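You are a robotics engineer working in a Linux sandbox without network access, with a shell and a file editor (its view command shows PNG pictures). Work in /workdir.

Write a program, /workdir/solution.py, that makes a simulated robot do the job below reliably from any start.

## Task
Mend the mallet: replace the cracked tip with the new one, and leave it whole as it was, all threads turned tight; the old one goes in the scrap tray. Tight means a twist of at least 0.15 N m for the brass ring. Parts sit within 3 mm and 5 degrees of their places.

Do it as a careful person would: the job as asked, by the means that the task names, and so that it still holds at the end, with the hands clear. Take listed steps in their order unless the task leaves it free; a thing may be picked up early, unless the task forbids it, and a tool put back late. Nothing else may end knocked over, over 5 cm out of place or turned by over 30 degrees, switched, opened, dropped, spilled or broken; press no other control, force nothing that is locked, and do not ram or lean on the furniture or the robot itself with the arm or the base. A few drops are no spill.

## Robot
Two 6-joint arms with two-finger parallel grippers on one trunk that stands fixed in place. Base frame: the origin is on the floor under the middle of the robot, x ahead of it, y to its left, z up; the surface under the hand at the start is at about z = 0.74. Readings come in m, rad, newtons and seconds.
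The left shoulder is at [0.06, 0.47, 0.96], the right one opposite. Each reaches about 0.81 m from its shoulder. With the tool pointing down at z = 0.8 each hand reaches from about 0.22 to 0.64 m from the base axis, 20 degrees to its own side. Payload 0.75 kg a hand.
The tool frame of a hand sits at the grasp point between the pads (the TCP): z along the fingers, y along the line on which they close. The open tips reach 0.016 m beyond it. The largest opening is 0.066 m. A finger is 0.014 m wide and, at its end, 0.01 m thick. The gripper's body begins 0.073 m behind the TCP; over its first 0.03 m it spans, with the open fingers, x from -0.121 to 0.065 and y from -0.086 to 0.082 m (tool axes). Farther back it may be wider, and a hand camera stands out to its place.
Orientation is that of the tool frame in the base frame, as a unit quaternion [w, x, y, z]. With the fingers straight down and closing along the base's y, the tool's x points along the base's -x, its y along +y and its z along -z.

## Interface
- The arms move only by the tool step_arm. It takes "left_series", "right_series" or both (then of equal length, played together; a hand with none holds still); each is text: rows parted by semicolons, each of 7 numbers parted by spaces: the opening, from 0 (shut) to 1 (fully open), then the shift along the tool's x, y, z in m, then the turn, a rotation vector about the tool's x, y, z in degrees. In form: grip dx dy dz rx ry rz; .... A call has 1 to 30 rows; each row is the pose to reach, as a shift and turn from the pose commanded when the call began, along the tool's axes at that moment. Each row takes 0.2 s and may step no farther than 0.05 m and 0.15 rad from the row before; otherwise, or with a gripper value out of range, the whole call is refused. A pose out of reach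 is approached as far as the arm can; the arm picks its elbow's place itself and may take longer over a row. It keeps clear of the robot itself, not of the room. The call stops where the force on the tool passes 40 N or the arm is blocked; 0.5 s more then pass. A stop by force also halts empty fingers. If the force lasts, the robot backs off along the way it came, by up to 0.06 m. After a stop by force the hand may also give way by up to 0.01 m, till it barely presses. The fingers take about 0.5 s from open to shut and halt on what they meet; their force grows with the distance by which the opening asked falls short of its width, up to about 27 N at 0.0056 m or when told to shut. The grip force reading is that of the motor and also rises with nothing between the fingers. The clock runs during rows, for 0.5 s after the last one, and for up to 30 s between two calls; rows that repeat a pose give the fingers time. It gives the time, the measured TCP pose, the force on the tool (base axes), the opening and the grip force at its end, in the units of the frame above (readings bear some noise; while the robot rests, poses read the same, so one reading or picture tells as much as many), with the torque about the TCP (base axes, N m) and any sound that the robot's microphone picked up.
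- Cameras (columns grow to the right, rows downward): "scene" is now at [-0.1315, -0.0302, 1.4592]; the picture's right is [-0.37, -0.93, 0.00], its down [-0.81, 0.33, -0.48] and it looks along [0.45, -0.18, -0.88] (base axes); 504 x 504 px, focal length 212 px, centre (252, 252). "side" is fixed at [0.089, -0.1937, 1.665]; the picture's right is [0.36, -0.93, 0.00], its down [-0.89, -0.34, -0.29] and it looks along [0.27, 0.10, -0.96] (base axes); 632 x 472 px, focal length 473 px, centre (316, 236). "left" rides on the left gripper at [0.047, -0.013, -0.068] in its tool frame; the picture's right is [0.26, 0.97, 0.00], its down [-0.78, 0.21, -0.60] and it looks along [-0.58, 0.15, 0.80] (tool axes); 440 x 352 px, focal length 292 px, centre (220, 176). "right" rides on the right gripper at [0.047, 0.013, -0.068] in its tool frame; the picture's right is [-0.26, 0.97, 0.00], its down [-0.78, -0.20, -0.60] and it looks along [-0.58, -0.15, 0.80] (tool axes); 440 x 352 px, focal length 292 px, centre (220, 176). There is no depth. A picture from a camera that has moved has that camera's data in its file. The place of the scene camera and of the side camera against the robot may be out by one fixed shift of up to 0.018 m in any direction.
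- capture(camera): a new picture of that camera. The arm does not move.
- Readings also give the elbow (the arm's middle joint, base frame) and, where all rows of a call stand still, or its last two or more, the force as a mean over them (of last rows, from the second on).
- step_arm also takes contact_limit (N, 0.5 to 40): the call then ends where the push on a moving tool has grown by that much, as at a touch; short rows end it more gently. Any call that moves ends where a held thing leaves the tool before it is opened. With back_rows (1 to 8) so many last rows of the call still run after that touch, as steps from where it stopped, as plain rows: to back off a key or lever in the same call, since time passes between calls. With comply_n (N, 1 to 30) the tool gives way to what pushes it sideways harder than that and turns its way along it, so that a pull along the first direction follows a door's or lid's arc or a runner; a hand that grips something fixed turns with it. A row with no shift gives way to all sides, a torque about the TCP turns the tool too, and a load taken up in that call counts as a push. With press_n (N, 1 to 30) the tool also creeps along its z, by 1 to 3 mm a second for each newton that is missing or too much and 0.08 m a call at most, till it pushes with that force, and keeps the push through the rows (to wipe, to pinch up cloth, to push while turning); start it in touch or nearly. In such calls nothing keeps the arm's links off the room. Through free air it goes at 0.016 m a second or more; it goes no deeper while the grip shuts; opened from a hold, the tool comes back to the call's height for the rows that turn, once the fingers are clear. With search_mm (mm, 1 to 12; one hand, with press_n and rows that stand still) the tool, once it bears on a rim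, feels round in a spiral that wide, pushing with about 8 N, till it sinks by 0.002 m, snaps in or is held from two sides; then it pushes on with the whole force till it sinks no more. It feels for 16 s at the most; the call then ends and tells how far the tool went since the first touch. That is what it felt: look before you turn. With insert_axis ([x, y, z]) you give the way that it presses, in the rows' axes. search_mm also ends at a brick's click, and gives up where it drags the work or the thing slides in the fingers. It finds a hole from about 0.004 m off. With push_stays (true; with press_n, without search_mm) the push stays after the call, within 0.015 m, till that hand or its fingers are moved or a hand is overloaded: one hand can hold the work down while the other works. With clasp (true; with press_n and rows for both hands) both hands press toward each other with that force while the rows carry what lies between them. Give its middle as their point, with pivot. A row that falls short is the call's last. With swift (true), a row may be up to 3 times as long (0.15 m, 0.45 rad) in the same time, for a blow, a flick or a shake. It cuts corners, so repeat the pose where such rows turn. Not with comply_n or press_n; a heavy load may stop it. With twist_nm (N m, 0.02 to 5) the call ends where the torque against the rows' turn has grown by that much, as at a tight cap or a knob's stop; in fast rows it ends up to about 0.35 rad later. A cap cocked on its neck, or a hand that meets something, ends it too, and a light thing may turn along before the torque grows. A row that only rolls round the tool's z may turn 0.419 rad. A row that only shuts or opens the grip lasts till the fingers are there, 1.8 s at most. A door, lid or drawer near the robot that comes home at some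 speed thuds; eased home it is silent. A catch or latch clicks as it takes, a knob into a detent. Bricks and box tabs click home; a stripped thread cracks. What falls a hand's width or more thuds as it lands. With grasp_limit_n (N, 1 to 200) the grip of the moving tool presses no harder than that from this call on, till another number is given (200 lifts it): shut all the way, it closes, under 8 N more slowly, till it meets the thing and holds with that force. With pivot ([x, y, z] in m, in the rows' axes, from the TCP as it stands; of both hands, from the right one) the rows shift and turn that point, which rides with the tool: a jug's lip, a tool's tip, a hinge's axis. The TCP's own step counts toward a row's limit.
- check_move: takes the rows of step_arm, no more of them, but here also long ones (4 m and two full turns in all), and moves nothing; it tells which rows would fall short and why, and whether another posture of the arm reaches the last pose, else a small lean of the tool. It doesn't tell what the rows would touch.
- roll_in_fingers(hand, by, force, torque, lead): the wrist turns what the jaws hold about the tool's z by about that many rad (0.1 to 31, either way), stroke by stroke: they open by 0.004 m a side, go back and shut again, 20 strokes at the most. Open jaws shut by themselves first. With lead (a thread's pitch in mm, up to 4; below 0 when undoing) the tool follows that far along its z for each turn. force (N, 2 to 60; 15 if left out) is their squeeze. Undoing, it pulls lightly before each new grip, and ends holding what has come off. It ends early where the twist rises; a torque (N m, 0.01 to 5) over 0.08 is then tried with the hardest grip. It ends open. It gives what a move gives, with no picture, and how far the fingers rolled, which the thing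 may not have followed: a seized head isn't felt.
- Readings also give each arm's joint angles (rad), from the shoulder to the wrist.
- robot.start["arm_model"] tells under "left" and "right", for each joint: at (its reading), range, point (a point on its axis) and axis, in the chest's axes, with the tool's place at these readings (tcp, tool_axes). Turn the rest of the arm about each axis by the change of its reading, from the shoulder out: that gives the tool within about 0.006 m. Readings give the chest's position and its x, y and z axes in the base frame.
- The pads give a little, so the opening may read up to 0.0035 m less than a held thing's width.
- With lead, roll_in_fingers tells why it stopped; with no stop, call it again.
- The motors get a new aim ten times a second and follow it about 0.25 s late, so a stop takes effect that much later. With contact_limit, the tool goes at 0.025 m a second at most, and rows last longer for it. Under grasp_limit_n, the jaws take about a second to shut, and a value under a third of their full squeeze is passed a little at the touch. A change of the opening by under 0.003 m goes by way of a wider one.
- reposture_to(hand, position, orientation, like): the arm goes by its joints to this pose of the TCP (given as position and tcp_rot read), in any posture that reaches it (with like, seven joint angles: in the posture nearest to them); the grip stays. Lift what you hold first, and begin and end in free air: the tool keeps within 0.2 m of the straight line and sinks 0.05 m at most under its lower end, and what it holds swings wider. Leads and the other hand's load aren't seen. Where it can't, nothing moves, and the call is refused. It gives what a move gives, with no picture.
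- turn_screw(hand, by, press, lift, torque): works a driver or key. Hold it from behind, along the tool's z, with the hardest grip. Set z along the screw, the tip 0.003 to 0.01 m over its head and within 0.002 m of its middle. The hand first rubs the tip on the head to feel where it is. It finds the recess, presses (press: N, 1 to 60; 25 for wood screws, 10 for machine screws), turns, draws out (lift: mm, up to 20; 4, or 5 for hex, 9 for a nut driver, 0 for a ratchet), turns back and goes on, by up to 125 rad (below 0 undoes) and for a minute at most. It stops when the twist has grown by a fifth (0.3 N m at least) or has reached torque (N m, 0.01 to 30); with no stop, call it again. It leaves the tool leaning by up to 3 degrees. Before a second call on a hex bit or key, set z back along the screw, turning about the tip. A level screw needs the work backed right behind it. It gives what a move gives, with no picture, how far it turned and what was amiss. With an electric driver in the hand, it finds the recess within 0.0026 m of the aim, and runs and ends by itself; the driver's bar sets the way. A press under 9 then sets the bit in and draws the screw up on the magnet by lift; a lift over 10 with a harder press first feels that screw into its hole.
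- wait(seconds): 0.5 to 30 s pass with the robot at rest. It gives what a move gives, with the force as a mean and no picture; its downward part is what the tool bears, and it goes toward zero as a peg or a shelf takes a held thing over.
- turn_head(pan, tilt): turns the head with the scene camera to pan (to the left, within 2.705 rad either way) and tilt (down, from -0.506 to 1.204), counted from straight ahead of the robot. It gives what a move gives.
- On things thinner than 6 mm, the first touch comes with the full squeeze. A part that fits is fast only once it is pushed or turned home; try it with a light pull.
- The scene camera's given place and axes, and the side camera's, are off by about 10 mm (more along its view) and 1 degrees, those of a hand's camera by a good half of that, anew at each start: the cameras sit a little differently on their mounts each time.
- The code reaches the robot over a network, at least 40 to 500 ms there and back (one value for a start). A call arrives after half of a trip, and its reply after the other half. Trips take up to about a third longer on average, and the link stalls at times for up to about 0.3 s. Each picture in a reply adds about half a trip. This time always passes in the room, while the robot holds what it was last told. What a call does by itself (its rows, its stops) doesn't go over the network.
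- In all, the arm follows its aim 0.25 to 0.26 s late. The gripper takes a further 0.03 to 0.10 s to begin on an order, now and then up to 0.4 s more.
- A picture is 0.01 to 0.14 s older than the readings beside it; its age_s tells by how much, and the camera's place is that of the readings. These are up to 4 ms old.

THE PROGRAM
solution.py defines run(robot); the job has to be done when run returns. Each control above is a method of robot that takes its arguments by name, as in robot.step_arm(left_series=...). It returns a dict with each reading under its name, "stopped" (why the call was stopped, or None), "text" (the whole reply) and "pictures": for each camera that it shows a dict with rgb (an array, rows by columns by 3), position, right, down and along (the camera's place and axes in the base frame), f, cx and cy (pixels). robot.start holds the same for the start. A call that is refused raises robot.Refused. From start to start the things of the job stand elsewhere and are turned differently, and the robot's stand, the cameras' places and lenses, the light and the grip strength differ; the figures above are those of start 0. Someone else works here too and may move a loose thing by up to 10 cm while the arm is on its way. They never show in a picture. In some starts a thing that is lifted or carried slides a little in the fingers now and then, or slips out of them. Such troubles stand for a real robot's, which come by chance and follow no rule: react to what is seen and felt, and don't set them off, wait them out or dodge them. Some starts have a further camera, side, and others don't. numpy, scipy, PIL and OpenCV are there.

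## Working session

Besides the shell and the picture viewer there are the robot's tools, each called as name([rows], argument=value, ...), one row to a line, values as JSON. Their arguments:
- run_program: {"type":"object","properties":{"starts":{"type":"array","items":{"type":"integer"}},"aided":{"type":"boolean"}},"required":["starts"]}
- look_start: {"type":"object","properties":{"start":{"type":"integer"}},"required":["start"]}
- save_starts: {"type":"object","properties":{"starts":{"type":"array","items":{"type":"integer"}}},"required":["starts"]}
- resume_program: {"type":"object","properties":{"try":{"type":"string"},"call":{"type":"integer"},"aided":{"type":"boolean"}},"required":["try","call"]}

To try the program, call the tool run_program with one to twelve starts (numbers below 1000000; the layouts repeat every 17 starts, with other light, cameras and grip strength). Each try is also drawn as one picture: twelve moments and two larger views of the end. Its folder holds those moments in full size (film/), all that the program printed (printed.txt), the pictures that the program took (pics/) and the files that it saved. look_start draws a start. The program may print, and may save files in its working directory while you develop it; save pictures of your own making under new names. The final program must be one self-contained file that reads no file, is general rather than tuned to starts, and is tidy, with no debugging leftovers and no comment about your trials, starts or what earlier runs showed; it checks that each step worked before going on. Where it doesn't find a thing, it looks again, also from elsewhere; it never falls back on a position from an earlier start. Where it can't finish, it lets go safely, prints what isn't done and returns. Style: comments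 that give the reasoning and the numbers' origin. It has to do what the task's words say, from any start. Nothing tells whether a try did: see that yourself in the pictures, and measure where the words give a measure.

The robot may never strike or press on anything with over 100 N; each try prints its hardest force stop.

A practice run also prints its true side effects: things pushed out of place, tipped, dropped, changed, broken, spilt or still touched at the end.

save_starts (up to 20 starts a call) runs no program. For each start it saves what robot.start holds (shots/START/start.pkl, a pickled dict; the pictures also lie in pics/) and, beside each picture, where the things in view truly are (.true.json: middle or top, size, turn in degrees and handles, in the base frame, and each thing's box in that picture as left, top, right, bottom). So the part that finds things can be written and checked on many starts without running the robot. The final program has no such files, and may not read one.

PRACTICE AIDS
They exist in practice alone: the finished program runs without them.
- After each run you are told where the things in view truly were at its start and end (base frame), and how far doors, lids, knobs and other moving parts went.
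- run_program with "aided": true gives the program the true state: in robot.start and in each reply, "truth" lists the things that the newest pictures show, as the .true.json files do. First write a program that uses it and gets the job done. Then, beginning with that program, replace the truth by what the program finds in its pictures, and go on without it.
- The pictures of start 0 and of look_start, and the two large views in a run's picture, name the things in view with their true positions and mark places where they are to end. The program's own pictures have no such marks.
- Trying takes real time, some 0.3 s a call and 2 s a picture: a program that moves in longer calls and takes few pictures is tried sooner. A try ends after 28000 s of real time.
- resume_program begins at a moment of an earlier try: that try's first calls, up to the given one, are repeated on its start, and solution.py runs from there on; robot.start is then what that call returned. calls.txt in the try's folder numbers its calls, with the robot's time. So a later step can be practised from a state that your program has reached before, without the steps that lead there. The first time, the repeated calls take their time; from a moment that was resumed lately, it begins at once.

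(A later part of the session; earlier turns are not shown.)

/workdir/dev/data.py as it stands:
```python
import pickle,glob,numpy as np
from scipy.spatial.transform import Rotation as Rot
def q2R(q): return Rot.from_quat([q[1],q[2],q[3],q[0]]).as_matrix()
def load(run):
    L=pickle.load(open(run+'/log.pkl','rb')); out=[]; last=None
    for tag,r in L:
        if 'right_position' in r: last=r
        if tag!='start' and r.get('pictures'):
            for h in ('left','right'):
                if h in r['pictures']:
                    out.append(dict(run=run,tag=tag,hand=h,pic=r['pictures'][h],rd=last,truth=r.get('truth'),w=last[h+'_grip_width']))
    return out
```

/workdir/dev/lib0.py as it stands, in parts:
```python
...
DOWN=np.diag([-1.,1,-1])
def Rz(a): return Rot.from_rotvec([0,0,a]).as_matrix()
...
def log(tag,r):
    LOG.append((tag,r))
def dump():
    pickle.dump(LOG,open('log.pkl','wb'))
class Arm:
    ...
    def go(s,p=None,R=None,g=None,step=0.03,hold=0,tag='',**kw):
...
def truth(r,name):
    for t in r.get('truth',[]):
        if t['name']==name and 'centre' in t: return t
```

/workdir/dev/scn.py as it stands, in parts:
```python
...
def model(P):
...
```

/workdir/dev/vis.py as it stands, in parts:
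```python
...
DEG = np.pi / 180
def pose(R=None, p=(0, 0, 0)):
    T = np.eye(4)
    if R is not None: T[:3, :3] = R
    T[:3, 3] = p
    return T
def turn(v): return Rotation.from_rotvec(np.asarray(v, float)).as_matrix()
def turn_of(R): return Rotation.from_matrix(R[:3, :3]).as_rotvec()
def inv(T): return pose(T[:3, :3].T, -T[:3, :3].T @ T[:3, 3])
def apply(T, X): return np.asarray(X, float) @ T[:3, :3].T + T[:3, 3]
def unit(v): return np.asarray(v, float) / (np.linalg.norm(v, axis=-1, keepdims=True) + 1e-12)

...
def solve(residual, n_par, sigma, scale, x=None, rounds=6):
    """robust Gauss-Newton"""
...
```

View /workdir/tmp/a.png

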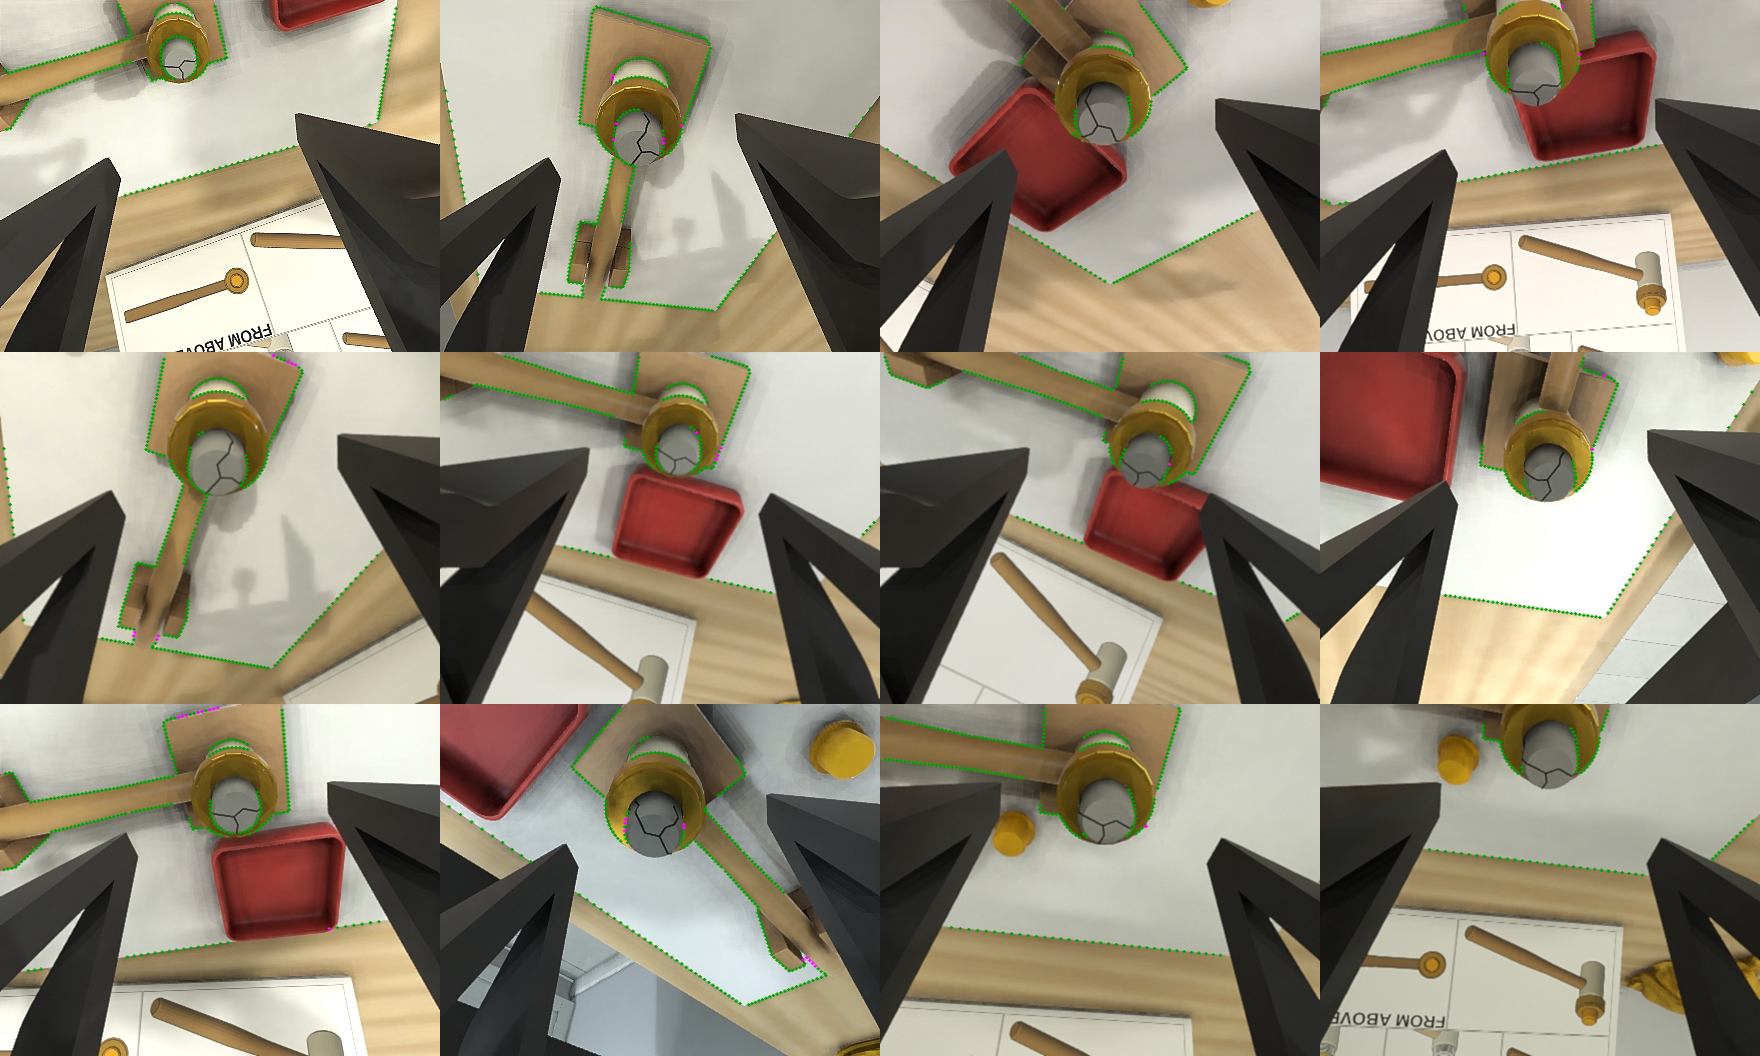

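```bash
cd /workdir; cat > dev/kin.py <<'E'
class Kin:
    def __init__(s, model, chest):
        use=[0,1,3,4,5,6]
        s.at=np.array(model['at'])[use]; s.range=np.array(model['range'])[use]
        s.point=np.array(model['point'])[use]+chest; s.axis=unit(np.array(model['axis'])[use])
        U,_,Vt=np.linalg.svd(np.array(model['tool_axes']).T)
        s.T0=pose(U@Vt,np.array(model['tcp'])+chest)
    def fk(s,q,jac=False):
        T=np.eye(4); A=[];P=[]
        for a,p,d in zip(s.axis,s.point,q-s.at):
            A.append(T[:3,:3]@a); P.append(apply(T,p)); R=turn(a*d); T=T@pose(R,p-R@p)
        T=T@s.T0
        if not jac: return T
        A=np.array(A); return T,np.c_[np.cross(A,T[:3,3]-np.array(P)),A].T
    def ik(s,G,q):
        q=np.array(q,float)
        for i in range(30):
            T,J=s.fk(q,True); e=np.r_[G[:3,3]-T[:3,3],turn_of(G[:3,:3]@T[:3,:3].T)]
            q=q+np.linalg.solve(J.T@J+1e-6*np.eye(6),J.T@e)
        return q
E
python3 - <<'E'
import sys; sys.path.insert(0,'dev')
from data import *; from vis import *
exec(open('dev/kin.py').read())
np.set_printoptions(precision=2, suppress=True, linewidth=200, floatmode='fixed')
D,P=pickle.load(open('tmp/scn.pkl','rb')); prev=None
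for d in D:
    if d['run'][-2:] in ('12','t1'): continue
    if (d['run'],d['hand'])!=prev:
        prev=(d['run'],d['hand']); print(prev)
        st=pickle.load(open(d['run']+'/log.pkl','rb'))[0][1]; K=Kin(st['arm_model'][d['hand']],np.array([0,0,.96]))
    true=d['S']@inv(d['T'])@inv(d['M']); rd=d['tool']
    q0=np.array(d['rd'][d['hand']+'_joint angles'])[[0,1,3,4,5,6]]
    qr=K.ik(rd,q0); qt=K.ik(true,qr)
    print(q0,'dp',(true[:3,3]-rd[:3,3])*1e3,'dr',turn_of(true@inv(rd))/DEG,'dq',(qt-qr)/DEG, '%.2f'%np.abs((qr-q0)/DEG).max())
E
```

```text
('runs/005_start0', 'right')
[ 0.91  0.42  1.48 -0.01  1.09  0.92] dp [-1.34  5.12  1.54] dr [-0.12 -1.92 -0.16] dq [ 1.22 -0.12  0.04 -2.06 -0.94  2.09] 0.08
[ 0.91  0.52  1.48 -0.01  1.04  0.92] dp [-1.73  4.93  1.10] dr [-0.09 -2.00  0.00] dq [ 1.22 -0.23  0.29 -2.08 -1.15  2.13] 0.14
[ 0.91  0.59  1.41 -0.01  1.14  0.92] dp [-1.39  4.55  0.68] dr [-0.21 -2.09  0.02] dq [ 1.18 -0.22  0.30 -2.01 -1.12  2.04] 0.08
[ 0.91  0.60  1.40 -0.02  1.15 -0.11] dp [-2.19  4.83  0.67] dr [ 0.05 -2.01  0.06] dq [ 1.18 -0.38  0.58 -1.76 -1.41  1.89] 0.19
[ 0.91  0.60  1.40 -0.02  1.15 -1.16] dp [-2.49  4.40  0.15] dr [ 0.06 -1.72  0.15] dq [ 1.08 -0.33  0.60 -1.49 -1.31  1.59] 0.31
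[ 0.91  0.60  1.40 -0.01  1.15 -0.13] dp [-2.06  4.76  0.39] dr [ 0.04 -2.03  0.09] dq [ 1.18 -0.36  0.59 -1.77 -1.45  1.86] 0.14
[ 0.91  0.60  1.40 -0.01  1.15  1.96] dp [-1.15  4.06  0.38] dr [-0.22 -1.98  0.09] dq [ 1.09 -0.20  0.32 -1.90 -1.08  1.82] 0.13
[ 0.91  0.60  1.40 -0.02  1.15  3.01] dp [-1.53  3.52  0.71] dr [-0.17 -1.80  0.07] dq [ 1.01 -0.31  0.45 -1.70 -1.04  1.67] 0.40
[ 0.91  0.60  1.40 -0.01  1.15  1.97] dp [-1.06  4.02  0.58] dr [-0.26 -1.98  0.09] dq [ 1.08 -0.19  0.27 -1.93 -1.01  1.82] 0.16
[ 0.92  0.41  1.74 -0.02  0.66  0.93] dp [-3.05  5.55  2.20] dr [ 0.16 -1.69  0.30] dq [ 1.28 -0.25  0.25 -2.56 -1.08  2.57] 0.16
[0.81 0.49 1.57 0.33 0.96 0.64] dp [-1.82  3.42 -0.17] dr [-0.58 -1.78 -0.20] dq [ 1.18 -0.34  0.40 -2.02 -1.42  2.03] 0.07
[ 1.02  0.50  1.56 -0.35  0.97  1.21] dp [-2.71  6.88  2.18] dr [ 0.45 -1.84  0.47] dq [ 1.26 -0.07  0.10 -2.03 -0.79  2.11] 0.19
[ 0.92  0.59  1.40 -0.01  1.16  0.92] dp [-1.43  4.77  0.51] dr [-0.18 -2.09 -0.00] dq [ 1.20 -0.19  0.27 -1.98 -1.14  2.04] 0.06
('runs/005_start3', 'left')
[0.98 0.57 1.19 0.00 1.20 0.97] dp [ 1.28 -0.12  2.31] dr [ 0.20 -0.47 -1.13] dq [ 0.00  0.01 -0.45 -0.31  0.35 -1.08] 0.30
[0.98 0.69 1.19 0.00 1.19 0.97] dp [ 0.78 -0.26  2.50] dr [ 0.18 -0.39 -1.18] dq [ 0.07 -0.08 -0.35 -0.35  0.36 -1.02] 0.27
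[0.98 0.77 1.08 0.00 1.29 0.97] dp [ 0.92 -0.24  2.36] dr [ 0.11 -0.38 -1.16] dq [ 0.07 -0.09 -0.29 -0.39  0.26 -0.98] 0.27
[ 0.98  0.78  1.07  0.00  1.29 -0.06] dp [ 0.09 -0.31  2.84] dr [ 0.22 -0.28 -1.05] dq [ 0.14 -0.09 -0.39 -0.37  0.51 -0.81] 0.27
[ 0.98  0.78  1.07  0.00  1.29 -1.11] dp [0.23 0.24 2.56] dr [ 0.23 -0.42 -1.17] dq [ 0.14 -0.23 -0.08 -0.49  0.26 -0.90] 0.06
[ 0.98  0.78  1.07 -0.00  1.30 -0.07] dp [ 0.09 -0.19  2.79] dr [ 0.21 -0.23 -1.06] dq [ 0.12 -0.10 -0.36 -0.32  0.50 -0.87] 0.17
[0.98 0.78 1.07 0.00 1.30 2.02] dp [1.54 0.27 2.51] dr [ 0.04 -0.49 -1.21] dq [ 0.01 -0.22 -0.09 -0.45  0.07 -1.08] 0.12
[0.98 0.78 1.07 0.01 1.29 3.05] dp [1.21 0.67 3.16] dr [ 0.06 -0.63 -1.10] dq [ 0.06 -0.42  0.17 -0.58 -0.04 -0.89] 0.28
[0.98 0.78 1.06 0.00 1.30 2.04] dp [ 1.48 -0.04  2.46] dr [ 0.06 -0.46 -1.18] dq [ 0.03 -0.14 -0.23 -0.44  0.16 -1.04] 0.19
[ 0.99  0.56  1.49 -0.00  0.76  0.99] dp [0.17 0.07 2.59] dr [ 0.27 -0.51 -1.23] dq [ 0.04 -0.25 -0.09 -0.23  0.29 -1.15] 0.23
[ 1.08  0.65  1.29 -0.31  1.08  1.22] dp [ 0.38 -0.62  3.25] dr [ 0.24 -0.29 -1.34] dq [ 0.05 -0.28 -0.10 -0.18  0.10 -1.32] 0.16
[0.88 0.65 1.29 0.31 1.07 0.76] dp [0.73 0.14 2.37] dr [ 0.09 -0.52 -1.03] dq [ 0.04 -0.11 -0.34 -0.41  0.42 -0.77] 0.33
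[0.98 0.76 1.07 0.00 1.30 0.97] dp [ 0.90 -0.17  2.62] dr [ 0.09 -0.34 -1.17] dq [ 0.05 -0.11 -0.31 -0.34  0.31 -1.03] 0.22
('runs/005_start3', 'right')
[ 1.02  0.71  0.96 -0.00  1.31  1.02] dp [ 2.67 -2.45  0.77] dr [0.17 2.18 0.32] dq [-1.11  0.75 -1.58  2.19  1.87 -1.62] 0.85
[ 1.02  0.83  0.92 -0.00  1.31  1.02] dp [ 2.63 -2.94  0.47] dr [0.20 2.20 0.12] dq [-1.10  0.64 -1.32  2.12  1.71 -1.57] 0.82
[ 1.02  0.94  0.75 -0.00  1.45  1.02] dp [ 2.61 -2.96  0.39] dr [0.32 2.30 0.28] dq [-1.11  0.76 -1.52  2.11  1.73 -1.63] 0.95
[ 1.02  0.95  0.74 -0.00  1.45 -0.01] dp [ 1.87 -2.71  0.72] dr [0.26 2.22 0.20] dq [-1.00  0.70 -1.47  2.02  1.74 -1.43] 0.89
[ 1.02  0.95  0.75 -0.01  1.45 -1.07] dp [ 1.32 -3.49  1.13] dr [0.10 2.09 0.35] dq [-0.93  0.43 -1.02  1.82  1.64 -1.49] 0.41
[ 1.02  0.95  0.75 -0.00  1.45 -0.04] dp [ 1.82 -2.58  0.59] dr [0.25 2.24 0.18] dq [-0.99  0.75 -1.53  2.03  1.78 -1.41] 1.07
[ 1.02  0.95  0.76 -0.00  1.44  2.07] dp [ 2.61 -3.39  0.77] dr [0.43 2.17 0.29] dq [-1.12  0.41 -0.92  2.07  1.32 -1.67] 0.88
[1.02 0.95 0.76 0.00 1.44 3.05] dp [ 2.24 -4.17  0.86] dr [0.41 2.11 0.28] dq [-1.10  0.10 -0.32  2.00  1.03 -1.63] 0.38
[1.02 0.95 0.75 0.00 1.45 2.02] dp [ 2.64 -3.75  0.90] dr [0.44 2.17 0.29] dq [-1.14  0.31 -0.73  2.07  1.24 -1.67] 0.68
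[1.02 0.67 1.29 0.03 0.85 0.95] dp [ 4.09 -3.46  0.05] dr [ 0.07  1.77 -0.33] dq [-1.13  0.35 -0.82  2.20  1.41 -1.65] 0.59
[0.92 0.79 1.03 0.30 1.21 0.78] dp [ 3.27 -1.88  2.66] dr [0.82 1.86 0.18] dq [-1.09  0.51 -1.12  2.08  1.58 -1.36] 0.69
[ 1.11  0.78  1.07 -0.28  1.16  1.15] dp [ 3.19 -4.51 -1.27] dr [-0.36  2.17 -0.37] dq [-1.13  0.45 -1.01  2.21  1.50 -1.81] 0.71
[1.02 0.93 0.76 0.00 1.45 0.97] dp [ 2.58 -2.59  0.76] dr [0.29 2.32 0.29] dq [-1.09  0.87 -1.79  2.12  1.93 -1.60] 1.15
('runs/005_start4', 'right')
[ 0.83  0.82  0.75 -0.00  1.41  0.83] dp [ 0.59 -3.69  0.49] dr [-0.12  1.96  1.02] dq [-0.83  0.97 -2.04  1.64  2.51 -1.82] 0.22
[ 0.83  0.94  0.70 -0.00  1.41  0.83] dp [ 0.70 -3.66  0.68] dr [-0.00  2.03  0.87] dq [-0.83  1.01 -2.13  1.62  2.53 -1.79] 0.37
[ 0.83  1.12  0.41 -0.00  1.62  0.83] dp [ 0.52 -4.22  1.07] dr [0.13 2.13 1.09] dq [-0.86  2.05 -4.27  1.63  3.58 -1.82] 0.82
[ 0.83  1.15  0.35 -0.00  1.64 -0.21] dp [-0.18 -4.25  1.47] dr [0.19 2.11 1.10] dq [-0.82  1.69 -3.62  1.64  3.25 -1.78] 1.67
[ 0.83  1.15  0.38 -0.00  1.63 -1.25] dp [-0.69 -4.60  0.97] dr [0.09 2.19 1.25] dq [-0.80  1.58 -3.31  1.62  3.18 -1.90] 0.49
[ 0.83  1.14  0.36 -0.00  1.64 -0.22] dp [-0.25 -3.95  0.67] dr [0.16 2.12 1.12] dq [-0.79  1.97 -4.04  1.64  3.41 -1.76] 1.23
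[ 0.83  1.15  0.40 -0.00  1.62  1.87] dp [ 0.42 -4.78  0.81] dr [0.12 2.04 1.16] dq [-0.86  1.42 -2.96  1.53  2.85 -1.92] 0.32
[ 0.83  1.15  0.40 -0.00  1.62  2.92] dp [ 0.07 -5.14  1.07] dr [0.09 2.11 1.14] dq [-0.87  1.31 -2.79  1.57  2.87 -1.90] 0.95
[ 0.83  1.15  0.39 -0.00  1.62  1.89] dp [ 0.33 -4.92  0.72] dr [0.12 2.07 1.17] dq [-0.86  1.37 -2.84  1.55  2.80 -1.95] 0.13
[ 0.84  0.74  1.16 -0.01  0.91  0.85] dp [ 2.03 -4.06 -0.66] dr [-0.32  1.64  0.40] dq [-0.86  0.55 -1.19  1.68  1.99 -1.89] 0.24
[0.74 0.86 0.89 0.29 1.25 0.67] dp [ 1.28 -2.84  2.56] dr [0.46 1.65 1.01] dq [-0.84  0.81 -1.85  1.53  2.47 -1.47] 0.24
[ 0.92  0.87  0.88 -0.29  1.26  0.99] dp [ 1.30 -4.79 -0.95] dr [-0.57  2.10  0.22] dq [-0.86  0.71 -1.56  1.71  2.14 -2.03] 0.37
[ 0.84  1.14  0.34 -0.00  1.66  0.84] dp [ 0.09 -4.39  1.00] dr [0.12 2.13 1.20] dq [-0.84  2.45 -5.07  1.64  3.99 -1.84] 1.33
('runs/005_start5', 'left')
[0.91 0.68 0.99 0.00 1.30 0.91] dp [ 0.13 -1.35  1.21] dr [ 0.62 -0.84 -5.03] dq [ 0.16  0.23 -0.65 -0.25  0.38 -4.91] 0.22
[0.91 0.81 0.96 0.00 1.29 0.91] dp [-0.18 -1.04  0.99] dr [ 0.48 -0.54 -5.09] dq [ 0.19  0.16 -0.50 -0.32  0.37 -4.86] 0.20
[ 0.91  0.91  0.82 -0.00  1.41  0.91] dp [-0.17 -1.35  0.87] dr [ 0.23 -0.22 -5.09] dq [ 0.21  0.28 -0.70 -0.33  0.44 -4.83] 0.25
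[ 0.91  0.92  0.80  0.00  1.43 -0.13] dp [-0.95 -1.16  0.82] dr [ 0.29 -0.44 -5.04] dq [ 0.34 -0.01 -0.14 -0.56  0.08 -4.62] 0.18
[ 0.91  0.92  0.80 -0.00  1.42 -1.17] dp [-1.34 -0.84  0.89] dr [ 0.22 -0.57 -5.08] dq [ 0.37 -0.35  0.50 -0.60 -0.37 -4.62] 0.43
[ 0.91  0.92  0.80 -0.01  1.42 -0.14] dp [-0.99 -1.52  0.64] dr [ 0.31 -0.44 -5.06] dq [ 0.37  0.08 -0.27 -0.56  0.12 -4.61] 0.12
[0.91 0.92 0.80 0.00 1.42 1.95] dp [ 0.12 -0.27  0.53] dr [-0.02 -0.27 -5.12] dq [ 0.08 -0.16  0.20 -0.20 -0.24 -5.01] 0.23
[ 0.91  0.92  0.80 -0.00  1.42  3.00] dp [-0.57  0.41  1.09] dr [-0.10 -0.49 -4.94] dq [ 0.13 -0.74  1.21 -0.31 -0.88 -4.76] 0.72
[0.91 0.92 0.79 0.00 1.42 1.96] dp [ 0.02 -0.25  0.34] dr [-0.01 -0.28 -5.12] dq [ 0.08 -0.17  0.26 -0.21 -0.28 -5.01] 0.21
[ 0.92  0.66  1.32 -0.01  0.84  0.92] dp [-0.41 -1.55  1.32] dr [ 1.12 -1.40 -4.97] dq [ 0.19  0.08 -0.41 -0.22  0.33 -4.96] 0.25
[ 1.00  0.75  1.10 -0.30  1.16  1.11] dp [ 0.25 -1.61  1.47] dr [ 1.59 -0.09 -4.92] dq [ 0.13  0.15 -0.53 -0.18  0.27 -5.07] 0.27
[0.81 0.76 1.09 0.30 1.17 0.72] dp [ 0.01 -1.25  0.93] dr [-0.19 -1.58 -4.90] dq [ 0.20  0.24 -0.70 -0.43  0.50 -4.67] 0.33
[0.91 0.90 0.81 0.00 1.43 0.90] dp [-0.17 -1.34  0.73] dr [ 0.23 -0.21 -5.08] dq [ 0.21  0.31 -0.73 -0.34  0.45 -4.82] 0.36
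```

```bash
cd /workdir; python3 - <<'E'
import sys; sys.path.insert(0,'dev')
from data import *; from vis import *
exec(open('dev/kin.py').read())
np.set_printoptions(precision=2, suppress=True, linewidth=200, floatmode='fixed')
D,P=pickle.load(open('tmp/scn.pkl','rb')); E={}
for d in D:
    st=pickle.load(open(d['run']+'/log.pkl','rb'))[0][1] if (d['run'],d['hand']) not in E else st
    K=Kin(st['arm_model'][d['hand']],np.array([0,0,.96])); h=d['hand']
    q0=np.array(d['rd'][h+'_joint angles'])[[0,1,3,4,5,6]]
    T=K.fk(q0); rd=pose(q2R(d['rd'][h+'_tcp_rot']),d['rd'][h+'_position'])
    f=lambda A,B:np.r_[(A[:3,3]-B[:3,3])*1e3,turn_of(A@inv(B))/DEG]
    E.setdefault((d['run'],h),[]).append(np.r_[f(T,rd),f(d['tool'],rd)])
for k,v in E.items(): print(k,np.mean(v,0),np.std(v,0))
for s in (0,1,6):
  m=pickle.load(open(f'shots/{s}/start.pkl','rb'))['arm_model']
  for h in m:
    K=Kin(m[h],np.array([0,0,.96])); T,J=K.fk(np.array([0,0,np.pi/2,0,0,0]),True); print(h,T[:3].ravel()*1000)
E
cat > dev/e3.py <<'E'
def run(robot):
    log('start',robot.start)
    A={s:Arm(robot,s) for s in ('left','right')}
    ring=np.array(truth(robot.start,'brass ring')['centre'])
    sg={'left':1,'right':-1}
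    s='left' if ring[1]>0 else 'right'; o='right' if s=='left' else 'left'
    A[o].go([0.30,sg[o]*0.36,1.04],DOWN,tag='park')
    a=A[s]; K=Kin(robot.start['arm_model'][s],np.array([0,0,.96]))
    q=np.array(a.r[s+'_joint angles'])[[0,1,3,4,5,6]]
    G=pose(Rz(-sg[s]*0.8)@DOWN,ring+[0,0,0.07]); G[:3,3]-=0.01*unit((ring-[0.06,sg[s]*0.47,0])*[1,1,0])
    q0=K.ik(G,q); rec=[]
    def goq(q,hold=0):
        T=K.fk(q); a.go(T[:3,3],T[:3,:3],hold=hold); rec.append((q,a.r))
    goq(q0)
    seq=list(range(1,9))+list(range(7,-9,-1))+list(range(-7,1))
    for k in seq: goq(q0+k*0.004*np.array([1,1,-1,2,2,2]))
    for k in range(3): goq(q0,hold=4)
    for k in (8,0,-8,0,8,0): goq(q0+k*0.004*np.array([1,1,-1,2,2,2])); goq(rec[-1][0],hold=4)
    pickle.dump((s,K.__dict__,rec),open('fr.pkl','wb'))
E
cat dev/lib0.py dev/vis.py dev/kin.py dev/e3.py > solution.py
```

```text
('runs/005_start0', 'right') [-0.09 -0.02  0.08  0.02 -0.01  0.01  0.34 -0.01 -0.11  0.04  0.01  0.02] [0.28 0.28 0.42 0.08 0.06 0.06 0.45 0.43 0.18 0.06 0.07 0.03]
('runs/005_start1', 'right') [-0.14  0.06 -0.05 -0.03  0.01  0.01 -0.39  0.43 -0.23  0.02  0.07 -0.07] [0.18 0.24 0.29 0.06 0.07 0.06 0.42 0.36 0.18 0.01 0.06 0.04]
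('runs/005_start12', 'right') [-0.01  0.07  0.09  0.01  0.00 -0.03  0.21 -0.87 -0.26  0.10 -0.05 -0.09] [0.30 0.26 0.34 0.04 0.08 0.08 0.49 0.37 0.23 0.04 0.04 0.05]
('runs/005_start3', 'left') [ 0.21  0.06 -0.08  0.02 -0.01  0.01 -0.56  0.00 -0.41  0.03 -0.01  0.03] [0.31 0.15 0.28 0.04 0.05 0.06 0.41 0.37 0.08 0.03 0.05 0.05]
('runs/005_start3', 'right') [ 0.09 -0.03  0.03  0.03  0.03  0.02 -0.86 -0.91 -0.14  0.04 -0.00 -0.05] [0.40 0.17 0.27 0.05 0.05 0.07 0.41 0.47 0.24 0.04 0.03 0.05]
('runs/005_start4', 'right') [-0.22  0.16  0.17  0.03  0.00  0.00  0.24 -0.49 -0.53  0.03 -0.02 -0.00] [0.25 0.26 0.33 0.08 0.05 0.07 0.35 0.43 1.10 0.06 0.05 0.06]
('runs/005_start5', 'left') [-0.09 -0.08  0.13 -0.03 -0.03 -0.03 -0.30  0.16 -0.26  0.10 -0.02  0.12] [0.25 0.23 0.34 0.09 0.07 0.06 0.44 0.56 0.15 0.06 0.05 0.06]
left [    0.84     0.02  1000.00   619.33    -0.90  1000.00    -0.02   469.93 -1000.00    -0.90     0.84  1260.06]
right [    1.02     0.02  1000.00   619.28     0.87  1000.00    -0.03  -469.97 -1000.00     0.87     1.02  1260.11]
left [    0.68     0.04  1000.00   619.31    -0.95  1000.00    -0.04   469.99 -1000.00    -0.95     0.68  1260.11]
right [    0.81    -0.09  1000.00   619.26     0.72  1000.00     0.09  -469.92 -1000.00     0.72     0.81  1260.14]
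left [    0.75    -0.08  1000.00   619.24    -0.80  1000.00     0.08   470.01 -1000.00    -0.80     0.75  1260.08]
right [    0.90    -0.04  1000.00   619.27     0.92  1000.00     0.04  -469.98 -1000.00     0.92     0.90  1260.04]
```

run_program(starts=[0,5], aided=true)

```text
start 0: the program ran to its end; ended at 51 s after 49 calls; force stops 0; side effects: none; picture: runs/006_start0/film.png
truly, at the start (base frame, m): tip middle [0.297, -0.254, 0.76], turned 160.0 degrees; brass ring middle [0.36, -0.08, 0.805], turned -90.0 degrees; cracked tip middle [0.36, -0.08, 0.813], turned -90.0 degrees; scrap tray top [0.34, 0.03, 0.752], turned -90.0 degrees; scrap tray middle [0.34, 0.03, 0.759], turned -90.0 degrees; mallet middle [0.36, -0.167, 0.777], turned -90.0 degrees; mallet work board middle [0.38, -0.12, 0.765], turned -90.0 degrees; folded yellow t-shirt middle [0.37, -0.605, 0.771], turned -89.0 degrees; mallet leaflet middle [0.723, -0.072, 0.873], turned -83.0 degrees; folded yellow t-shirt middle [0.38, -0.601, 0.75], turned -91.0 degrees
truly, at the end (base frame, m): tip middle [0.297, -0.254, 0.76], turned 160.0 degrees; brass ring middle [0.36, -0.08, 0.805], turned -90.0 degrees; cracked tip middle [0.36, -0.08, 0.813], turned -90.0 degrees; scrap tray top [0.34, 0.03, 0.752], turned -90.0 degrees; mallet middle [0.36, -0.167, 0.777], turned -90.0 degrees; mallet work board middle [0.38, -0.12, 0.765], turned -90.0 degrees; scrap tray middle [0.34, 0.03, 0.759], turned -90.0 degrees; black two-by-four brick middle [0.37, 0.479, 0.746], turned -88.0 degrees; black two-by-four brick middle [0.274, 0.512, 0.746], turned -90.0 degrees; black two-by-four brick middle [0.324, 0.514, 0.746], turned 88.0 degrees; black two-by-four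 brick middle [0.376, 0.545, 0.746], turned 86.0 degrees; mallet leaflet middle [0.723, -0.072, 0.873], turned -83.0 degrees; black two-by-six brick middle [0.274, 0.588, 0.746], turned 92.0 degrees; black two-by-six brick middle [0.324, 0.591, 0.746], turned -91.0 degrees; yellow two-by-two brick middle [0.373, 0.603, 0.746], turned 95.0 degrees

start 5: the program ran to its end; ended at 57 s after 49 calls; force stops 0; side effects: none; picture: runs/006_start5/film.png
truly, at the start (base frame, m): tip middle [0.458, -0.025, 0.76], turned -27.0 degrees; brass ring middle [0.41, 0.02, 0.805], turned -90.0 degrees; cracked tip middle [0.41, 0.02, 0.813], turned -90.0 degrees; scrap tray top [0.322, -0.035, 0.752], turned 6.0 degrees; scrap tray middle [0.322, -0.035, 0.759], turned 6.0 degrees; mallet middle [0.41, -0.067, 0.777], turned -90.0 degrees; mallet work board middle [0.43, -0.02, 0.765], turned -90.0 degrees
truly, at the end (base frame, m): tip middle [0.458, -0.025, 0.76], turned -27.0 degrees; brass ring middle [0.41, 0.02, 0.805], turned -90.0 degrees; cracked tip middle [0.41, 0.02, 0.813], turned -90.0 degrees; scrap tray top [0.322, -0.035, 0.752], turned 6.0 degrees; mallet middle [0.41, -0.067, 0.777], turned -90.0 degrees; mallet work board middle [0.43, -0.02, 0.765], turned -90.0 degrees; scrap tray middle [0.322, -0.035, 0.759], turned 6.0 degrees; folded yellow t-shirt middle [0.42, -0.505, 0.771], turned -89.0 degrees; folded yellow t-shirt middle [0.43, -0.501, 0.75], turned -91.0 degrees; mallet leaflet middle [0.778, -0.037, 0.873], turned -89.0 degrees
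```

```bash
cd /workdir; python3 - <<'E'
import sys; sys.path.insert(0,'dev')
from data import *; from vis import *
np.set_printoptions(precision=0, suppress=True, linewidth=200, floatmode='fixed')
R=[pickle.load(open(f'runs/006_start{s}/fr.pkl','rb')) for s in (0,5)]
print(R[0][2][0][0]*1000,R[1][2][0][0]*1000)
for i in range(len(R[0][2])):
    o=''
    for h,K,rec in R:
        q,r=rec[i]; q0=rec[0][0]; qr=np.array(r[h+'_joint angles'])[[0,1,3,4,5,6]]
        o+='%3d |'%round((q-q0)[0]*1e3)+' '.join('%3d'%round(v) for v in (qr-q0)*1e3)+' | '+' '.join('%5.1f'%v for v in (np.array(r[h+'_position'])-rec[0][1][h+'_position'])*1e3)+' F %3d '%r[h+'_force'][2]+'|| '
    print(o)
E
```

```text
[ 915.  535. 1422.    0. 1186.  114.] [ 910.  840.  869.    0. 1434.  109.]
  0 | -6   4  -1 -10  11  12 |   0.0   0.0   0.0 F   0 ||   0 | -4   1 -10  -2  15  10 |   0.0   0.0   0.0 F   0 || 
  4 | -6   6  -5  -5  10  12 |  -0.2   1.6  -0.7 F   0 ||   4 | -1  10 -21   3  23   8 |  -2.9  -1.8  -2.1 F  -1 || 
  8 |  1   6  -5  -2  15  17 |  -3.8   3.5  -0.7 F   0 ||   8 |  3  12 -21  10  25  10 |  -5.3  -3.7  -1.8 F   1 || 
 12 |  3  10  -7  10  20  24 |  -6.8   3.9  -1.9 F   0 ||  12 |  8  17 -26  19  36  20 |  -9.9  -5.7  -3.6 F   0 || 
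 16 | 10  15 -14  16  34  29 | -10.4   6.0  -2.3 F   0 ||  16 | 10  20 -29  28  44  29 | -12.8  -5.8  -4.4 F   0 || 
 20 | 15  20 -17  23  41  41 | -14.2   7.7  -3.6 F   0 ||  20 | 15  22 -31  35  43  31 | -15.9  -9.1  -4.9 F   1 || 
 24 | 17  22 -19  35  50  45 | -17.4   8.4  -4.4 F   0 ||  24 | 17  33 -49  44  67  43 | -19.7  -9.5  -6.1 F   0 || 
 28 | 20  29 -24  42  57  55 | -19.7   9.9  -5.3 F  -1 ||  28 | 24  38 -50  49  74  55 | -23.3 -11.1  -7.7 F  -1 || 
 32 | 26  34 -29  45  65  61 | -22.9  11.8  -6.1 F   0 ||  32 | 27  38 -42  58  69  57 | -27.7 -12.7 -10.2 F   0 || 
 28 | 26  34 -33  45  65  61 | -22.7  12.1  -6.0 F   0 ||  28 | 27  38 -43  52  72  59 | -27.0 -11.9  -9.8 F   0 || 
 24 | 26  34 -33  38  53  57 | -19.8  13.7  -6.2 F   0 ||  24 | 27  38 -43  51  63  57 | -25.5 -13.0  -9.9 F   0 || 
 20 | 26  34 -33  28  48  54 | -18.0  12.6  -6.2 F   0 ||  20 | 22  38 -35  40  46  48 | -21.0 -11.1 -12.7 F   0 || 
 16 | 24  34 -27  21  37  45 | -15.5  11.9  -8.1 F   0 ||  16 | 20  38 -33  30  39  39 | -18.3 -10.5 -13.2 F   0 || 
 12 | 20  34 -26  14  29  36 | -12.6  10.9  -8.6 F   0 ||  12 | 17  38 -29  21  36  31 | -14.7  -7.8 -14.0 F   0 || 
  8 | 15  34 -24   7  27  24 |  -9.3   8.7  -8.5 F  -1 ||   8 | 12  36 -23  14  23  25 | -11.2  -5.9 -15.6 F  -1 || 
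  4 |  8  30 -17   0  15  19 |  -5.6   6.5  -9.2 F  -2 ||   4 |  8  36 -23   7  22  17 |  -8.2  -4.3 -15.5 F  -2 || 
  0 |  8  25 -14  -9   6  10 |  -3.2   6.5  -7.5 F  -1 ||   0 |  1  29 -14   5   6   3 |  -3.7  -3.0 -14.2 F  -1 || 
 -4 |  3  25 -12 -14   3  -1 |  -0.2   4.3  -7.4 F  -2 ||  -4 |  1  22  -5  -7  -6  -4 |  -0.8  -1.8 -12.7 F  -1 || 
 -8 | -4  17  -3 -23 -10  -4 |   3.3   2.0  -6.1 F  -1 ||  -8 | -4  19  -5 -12 -10  -8 |   2.8  -0.1 -11.8 F   0 || 
-12 | -7  11   2 -31 -18 -15 |   6.3   0.2  -4.8 F  -2 || -12 |-11  17  -5 -19 -15 -20 |   7.3   2.0 -10.7 F   0 || 
-16 |-11   4   9 -40 -29 -27 |   9.6  -1.6  -3.4 F  -2 || -16 |-15  13  -2 -30 -22 -29 |  11.2   3.4  -8.9 F  -1 || 
-20 |-14   4   9 -47 -31 -28 |  11.5  -3.1  -3.4 F  -1 || -20 |-18  10   2 -35 -27 -30 |  13.7   4.8  -8.4 F  -2 || 
-24 |-16  -1  16 -58 -43 -37 |  15.0  -4.0  -2.1 F  -1 || -24 |-22   1  14 -42 -43 -46 |  17.2   6.6  -6.9 F  -2 || 
-28 |-23  -6  18 -61 -53 -51 |  18.5  -5.6  -0.6 F  -1 || -28 |-25   1  14 -52 -41 -48 |  20.2   9.5  -6.6 F  -2 || 
-32 |-25 -10  20 -70 -53 -53 |  20.8  -7.3   1.1 F  -1 || -32 |-27  -9  26 -61 -64 -60 |  23.6   9.5  -4.5 F  -1 || 
-28 |-27 -13  25 -73 -57 -58 |  20.8  -8.3   0.6 F  -1 || -28 |-27  -9  26 -58 -55 -60 |  22.1  10.4  -4.7 F  -2 || 
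-24 |-27 -13  27 -66 -46 -46 |  18.2  -9.4   0.7 F  -2 || -24 |-27  -9  25 -52 -46 -55 |  20.8  10.8  -4.2 F  -2 || 
-20 |-27 -13  23 -52 -36 -39 |  15.8  -8.7   1.4 F  -2 || -20 |-23  -9  14 -42 -33 -44 |  17.2   8.4  -1.0 F  -2 || 
-16 |-21 -13  16 -44 -24 -35 |  12.7  -6.2   2.9 F  -1 || -16 |-18  -9   7 -40 -24 -32 |  14.7   6.2   1.1 F   0 || 
-12 |-18 -13  16 -37 -22 -25 |  10.3  -4.8   3.1 F   0 || -12 |-16  -9   5 -30 -19 -23 |  11.7   4.2   1.5 F   0 || 
 -8 |-11 -11  13 -35 -11 -13 |   6.9  -3.3   3.0 F   1 ||  -8 |-13  -9   5 -21 -12 -22 |   8.1   3.5   1.5 F   0 || 
 -4 |-11  -4   6 -21  -1  -8 |   4.3  -1.8   2.1 F   0 ||  -4 | -8  -6   0 -16   1 -11 |   3.7   2.2   0.6 F  -2 || 
  0 | -4  -1   2 -16   8  -2 |   0.7  -0.4   1.0 F   0 ||   0 | -4  -4   0  -5   2  -1 |   0.4  -0.4   0.0 F   0 || 
  0 | -4  -1   0 -16   8  -2 |   0.7  -0.2   1.1 F   0 ||   0 | -4  -4  -2  -5   2  -1 |   0.4  -0.6   0.0 F   0 || 
  0 | -4  -1   0 -16   8  -2 |   0.8   0.1   1.2 F   0 ||   0 | -2  -2  -2  -5   2  -1 |   0.3  -0.8  -0.1 F   0 || 
  0 | -4  -1  -1 -16   8  -2 |   0.8   0.5   1.4 F   0 ||   0 | -2  -2  -2  -5   2  -1 |   0.3  -0.9  -0.2 F   1 || 
 32 | 31  29 -27  45  67  66 | -25.4  12.7  -4.6 F   0 ||  32 | 31  22 -26  56  58  62 | -28.7 -12.9  -6.6 F   0 || 
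 32 | 31  30 -31  47  71  68 | -25.7  13.0  -4.5 F  -1 ||  32 | 31  22 -26  59  62  62 | -29.9 -13.2  -6.8 F   0 || 
  0 |  3  25 -15  -9  10  12 |  -1.9   4.9  -7.2 F  -1 ||   0 |  1  22  -3   3   4   4 |  -4.1  -0.8 -13.8 F  -1 || 
  0 |  3  25 -14 -10   8  10 |  -1.4   4.6  -7.1 F  -2 ||   0 |  1  20  -2   0   2   4 |  -3.4  -0.8 -12.8 F  -1 || 
-32 |-28  -6  18 -72 -59 -49 |  22.5  -7.3  -0.5 F  -1 || -32 |-30  -7  21 -63 -59 -57 |  25.6  10.6  -3.7 F   0 || 
-32 |-28  -8  21 -73 -60 -55 |  23.0  -7.7  -0.1 F  -1 || -32 |-30  -9  23 -65 -59 -57 |  25.6  10.8  -3.6 F   0 || 
  0 | -4   3   0 -16   3  -2 |   0.9   1.0  -0.2 F   0 ||   0 | -2  -2   0  -3   1  -6 |  -0.7  -1.1  -0.8 F  -1 || 
  0 | -4   3   0 -14   3  -2 |   0.8   1.2  -0.2 F   0 ||   0 | -1  -2   0  -3   1  -4 |  -0.8  -1.4  -0.8 F   0 || 
 32 | 31  32 -31  44  67  66 | -24.5  12.7  -5.6 F   0 ||  32 | 31  31 -36  58  67  60 | -29.0 -13.5  -7.7 F   0 || 
 32 | 31  34 -33  44  69  66 | -24.7  13.1  -5.4 F   0 ||  32 | 31  31 -36  58  67  62 | -29.1 -13.7  -7.7 F   0 || 
  0 |  8  27 -14  -9   6  19 |  -3.4   5.8  -8.1 F  -1 ||   0 |  1  33 -24   0  11   6 |  -2.0  -3.2 -13.0 F  -2 || 
  0 |  7  25 -12 -10   4  17 |  -3.0   5.3  -8.0 F  -1 ||   0 |  1  29 -17   0   9   4 |  -2.4  -2.5 -13.0 F  -1 || 
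```

```bash
cd /workdir; python3 - <<'E'
import sys; sys.path.insert(0,'dev')
from data import *; from vis import *
from scipy.optimize import least_squares
exec(open('dev/kin.py').read())
np.set_printoptions(precision=2, suppress=True, linewidth=200, floatmode='fixed')
D,P=pickle.load(open('tmp/scn.pkl','rb')); keys=sorted({(d['run'],d['hand']) for d in D}); Ks={}
for r,h in keys: Ks[r,h]=Kin(pickle.load(open(r+'/log.pkl','rb'))[0][1]['arm_model'][h],np.array([0,0,.96]))
f=lambda A,B:np.r_[(A[:3,3]-B[:3,3])*1e3,turn_of(A@inv(B))/DEG]
for d in D:
    h=d['hand']; d['q0']=np.array(d['rd'][h+'_joint angles'])[[0,1,3,4,5,6]]; d['K']=Ks[d['run'],h]; d['F']=d['K'].fk(d['q0'])
    d['read']=pose(q2R(d['rd'][h+'_tcp_rot']),d['rd'][h+'_position'])
for mode in ('F','read','tool'):
    def res(x):
        o=[]
        for d in D:
            k=keys.index((d['run'],d['hand'])); dl=x[3+6*k:9+6*k]
            true=d['S']@inv(d['T'])@inv(pose(turn([0,x[2],0]),[x[0],0,x[1]])@d['M'])
            o.append(f(true,d['K'].fk(d['q0']+dl)@inv(d['F'])@d[mode])/[.4,.4,.4,.15,.15,.15])
        return np.r_[np.ravel(o),x[3:]/.05,x[1]/.0003]
    o=least_squares(res,np.zeros(3+6*len(keys)),x_scale=.001,max_nfev=5)
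    r=o.fun[:6*len(D)].reshape(-1,6)*[.4,.4,.4,.15,.15,.15]
    print(mode,o.x[:3]*[1e3,1e3,57.3],r.std(0))
    if mode=='read': print(o.x[3:].reshape(-1,6)/DEG); print(r[:13]); print(r[52:65])
E
```

```text
F [-0.04 -0.78  0.02] [0.89 1.97 0.93 0.55 1.28 2.15]
read [-0.08 -0.84  0.02] [0.86 1.95 0.87 0.55 1.29 2.15]
[[ 0.22 -0.03 -0.13 -0.02 -0.13  0.00]
 [ 0.31 -0.11 -0.17  0.03 -0.14 -0.09]
 [ 0.21  0.01 -0.04 -0.18 -0.03 -0.23]
 [ 0.04 -0.07 -0.04 -0.06 -0.00 -0.07]
 [-0.20  0.04  0.10  0.06  0.11 -0.01]
 [-0.17  0.06  0.12  0.03  0.15 -0.07]
 [ 0.25  0.01 -0.01 -0.12 -0.01 -0.31]]
[[-0.70  3.08 -0.29 -0.31 -1.67 -0.39]
 [-0.86  2.93 -0.73 -0.23 -1.81 -0.18]
 [-0.65  2.40 -1.29 -0.47 -1.83 -0.19]
 [-0.71  2.15 -1.07 -0.02 -1.77 -0.13]
 [-0.31  2.24 -1.49 -0.00 -1.49 -0.00]
 [-0.63  2.05 -1.12 -0.11 -1.86 -0.16]
 [-0.66  2.58 -1.33 -0.51 -1.81 -0.07]
 [-0.41  2.52 -1.01 -0.40 -1.63 -0.08]
 [-0.35  2.42 -1.51 -0.41 -1.84 -0.12]
 [-2.21  3.65 -0.11 -0.06 -1.50  0.06]
 [-1.34  1.56 -2.17 -0.67 -1.57 -0.41]
 [-1.02  4.25  0.14  0.28 -1.90  0.21]
 [-0.69  2.44 -1.10 -0.37 -1.90 -0.25]]
[[ 0.50 -2.01  0.54  0.40  2.01  0.40]
 [ 0.40 -2.21  0.42  0.46  2.05  0.25]
 [ 0.69 -2.28  0.80  0.60  2.07  0.37]
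 [ 0.28 -2.46  0.53  0.43  2.00  0.29]
 [ 0.32 -2.55  1.08  0.29  1.86  0.47]
 [ 0.47 -2.47  0.73  0.50  2.03  0.38]
 [ 0.17 -2.18  0.56  0.65  2.03  0.36]
 [ 0.68 -2.18  0.91  0.59  1.92  0.38]
 [ 0.35 -2.35  0.37  0.66  2.02  0.43]
 [ 1.73 -2.62  0.13  0.29  1.56 -0.17]
 [ 1.19 -0.96  2.49  0.98  1.62  0.34]
 [ 1.33 -3.82 -1.41 -0.06  1.97 -0.12]
 [ 0.33 -2.31  0.94  0.48  2.13  0.47]]
tool [-0.59 -1.02  0.02] [1.01 1.81 0.82 0.57 1.31 2.20]
```

```bash
cd /workdir; cat > dev/off.py <<'E'
import sys; sys.path.insert(0,'dev')
from data import *; from vis import *
exec(open('dev/kin.py').read())
np.set_printoptions(precision=2, suppress=True, linewidth=200, floatmode='fixed')
D,P=pickle.load(open('tmp/scn.pkl','rb')); keys=sorted({(d['run'],d['hand']) for d in D}); Ks={}
for r,h in keys: Ks[r,h]=Kin(pickle.load(open(r+'/log.pkl','rb'))[0][1]['arm_model'][h],np.array([0,0,.96]))
f=lambda A,B:np.r_[(A[:3,3]-B[:3,3])*1e3,turn_of(A@inv(B))/DEG]
for d in D:
    h=d['hand']; d['q0']=np.array(d['rd'][h+'_joint angles'])[[0,1,3,4,5,6]]; d['K']=Ks[d['run'],h]; d['F']=d['K'].fk(d['q0'])
    d['read']=pose(q2R(d['rd'][h+'_tcp_rot']),d['rd'][h+'_position'])
for mode in ('F','read','tool'):
    def res(x):
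        o=[]
        for d in D:
            k=keys.index((d['run'],d['hand'])); dl=x[3+6*k:9+6*k]
            true=d['S']@inv(d['T'])@inv(pose(turn([0,x[2],0]),[x[0],0,x[1]])@d['M'])
            o.append(f(true,d['K'].fk(d['q0']+dl)@inv(d['F'])@d[mode])/[.4,.4,.4,.15,.15,.15])
        return np.r_[np.ravel(o),x[3:]/.05,x[1]/.0003]
    x=np.zeros(3+6*len(keys))
    for it in range(3):
        r=res(x); J=np.stack([(res(x+1e-6*e)-r)/1e-6 for e in np.eye(len(x))],1); x-=np.linalg.lstsq(J,r,rcond=None)[0]
    r=res(x)[:6*len(D)].reshape(-1,6)*[.4,.4,.4,.15,.15,.15]
    print(mode,x[:3]*[1e3,1e3,57.3],r.std(0))
    if mode=='read': print(x[3:].reshape(-1,6)/DEG); print(r[78:91])
E
python3 dev/off.py
```

```text
F [ 0.13 -0.29  0.08] [0.34 0.29 0.53 0.11 0.12 0.07]
read [ 0.06 -0.42  0.06] [0.21 0.20 0.42 0.11 0.11 0.08]
[[ 1.10 -0.17  0.32 -1.88 -1.24  1.84]
 [ 0.59 -0.61  0.77 -0.16 -1.73 -0.84]
 [ 0.52  0.22 -0.39 -1.20  0.23 -2.61]
 [ 0.14 -0.18 -0.01 -0.46  0.06 -0.85]
 [-1.05  0.14 -0.30  2.06  1.05 -1.49]
 [-0.89  0.61 -1.19  1.61  1.81 -1.89]
 [ 0.26  0.04 -0.13 -0.47  0.04 -4.62]]
[[ 0.37  0.05  0.28 -0.06  0.17 -0.06]
 [ 0.05  0.05  0.29  0.01  0.06 -0.03]
 [ 0.05 -0.04  0.07  0.01  0.08 -0.04]
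 [ 0.03 -0.24 -0.20  0.10 -0.11 -0.01]
 [-0.30  0.17 -0.19  0.01 -0.22 -0.03]
 [-0.24 -0.01 -0.36  0.09 -0.20 -0.00]
 [-0.09  0.31 -0.41 -0.04  0.07 -0.13]
 [-0.04  0.07  0.15 -0.16 -0.10  0.21]
 [-0.04 -0.12 -0.28 -0.28  0.04 -0.05]
 [ 0.01 -0.10  0.27  0.03 -0.01 -0.09]
 [ 0.06  0.06  0.07  0.03  0.07 -0.04]
 [ 0.08 -0.10  0.33  0.13  0.11  0.09]
 [-0.05  0.12  0.09  0.14  0.08  0.12]]
tool [-0.46 -0.42  0.06] [0.38 0.36 0.26 0.09 0.11 0.07]
```

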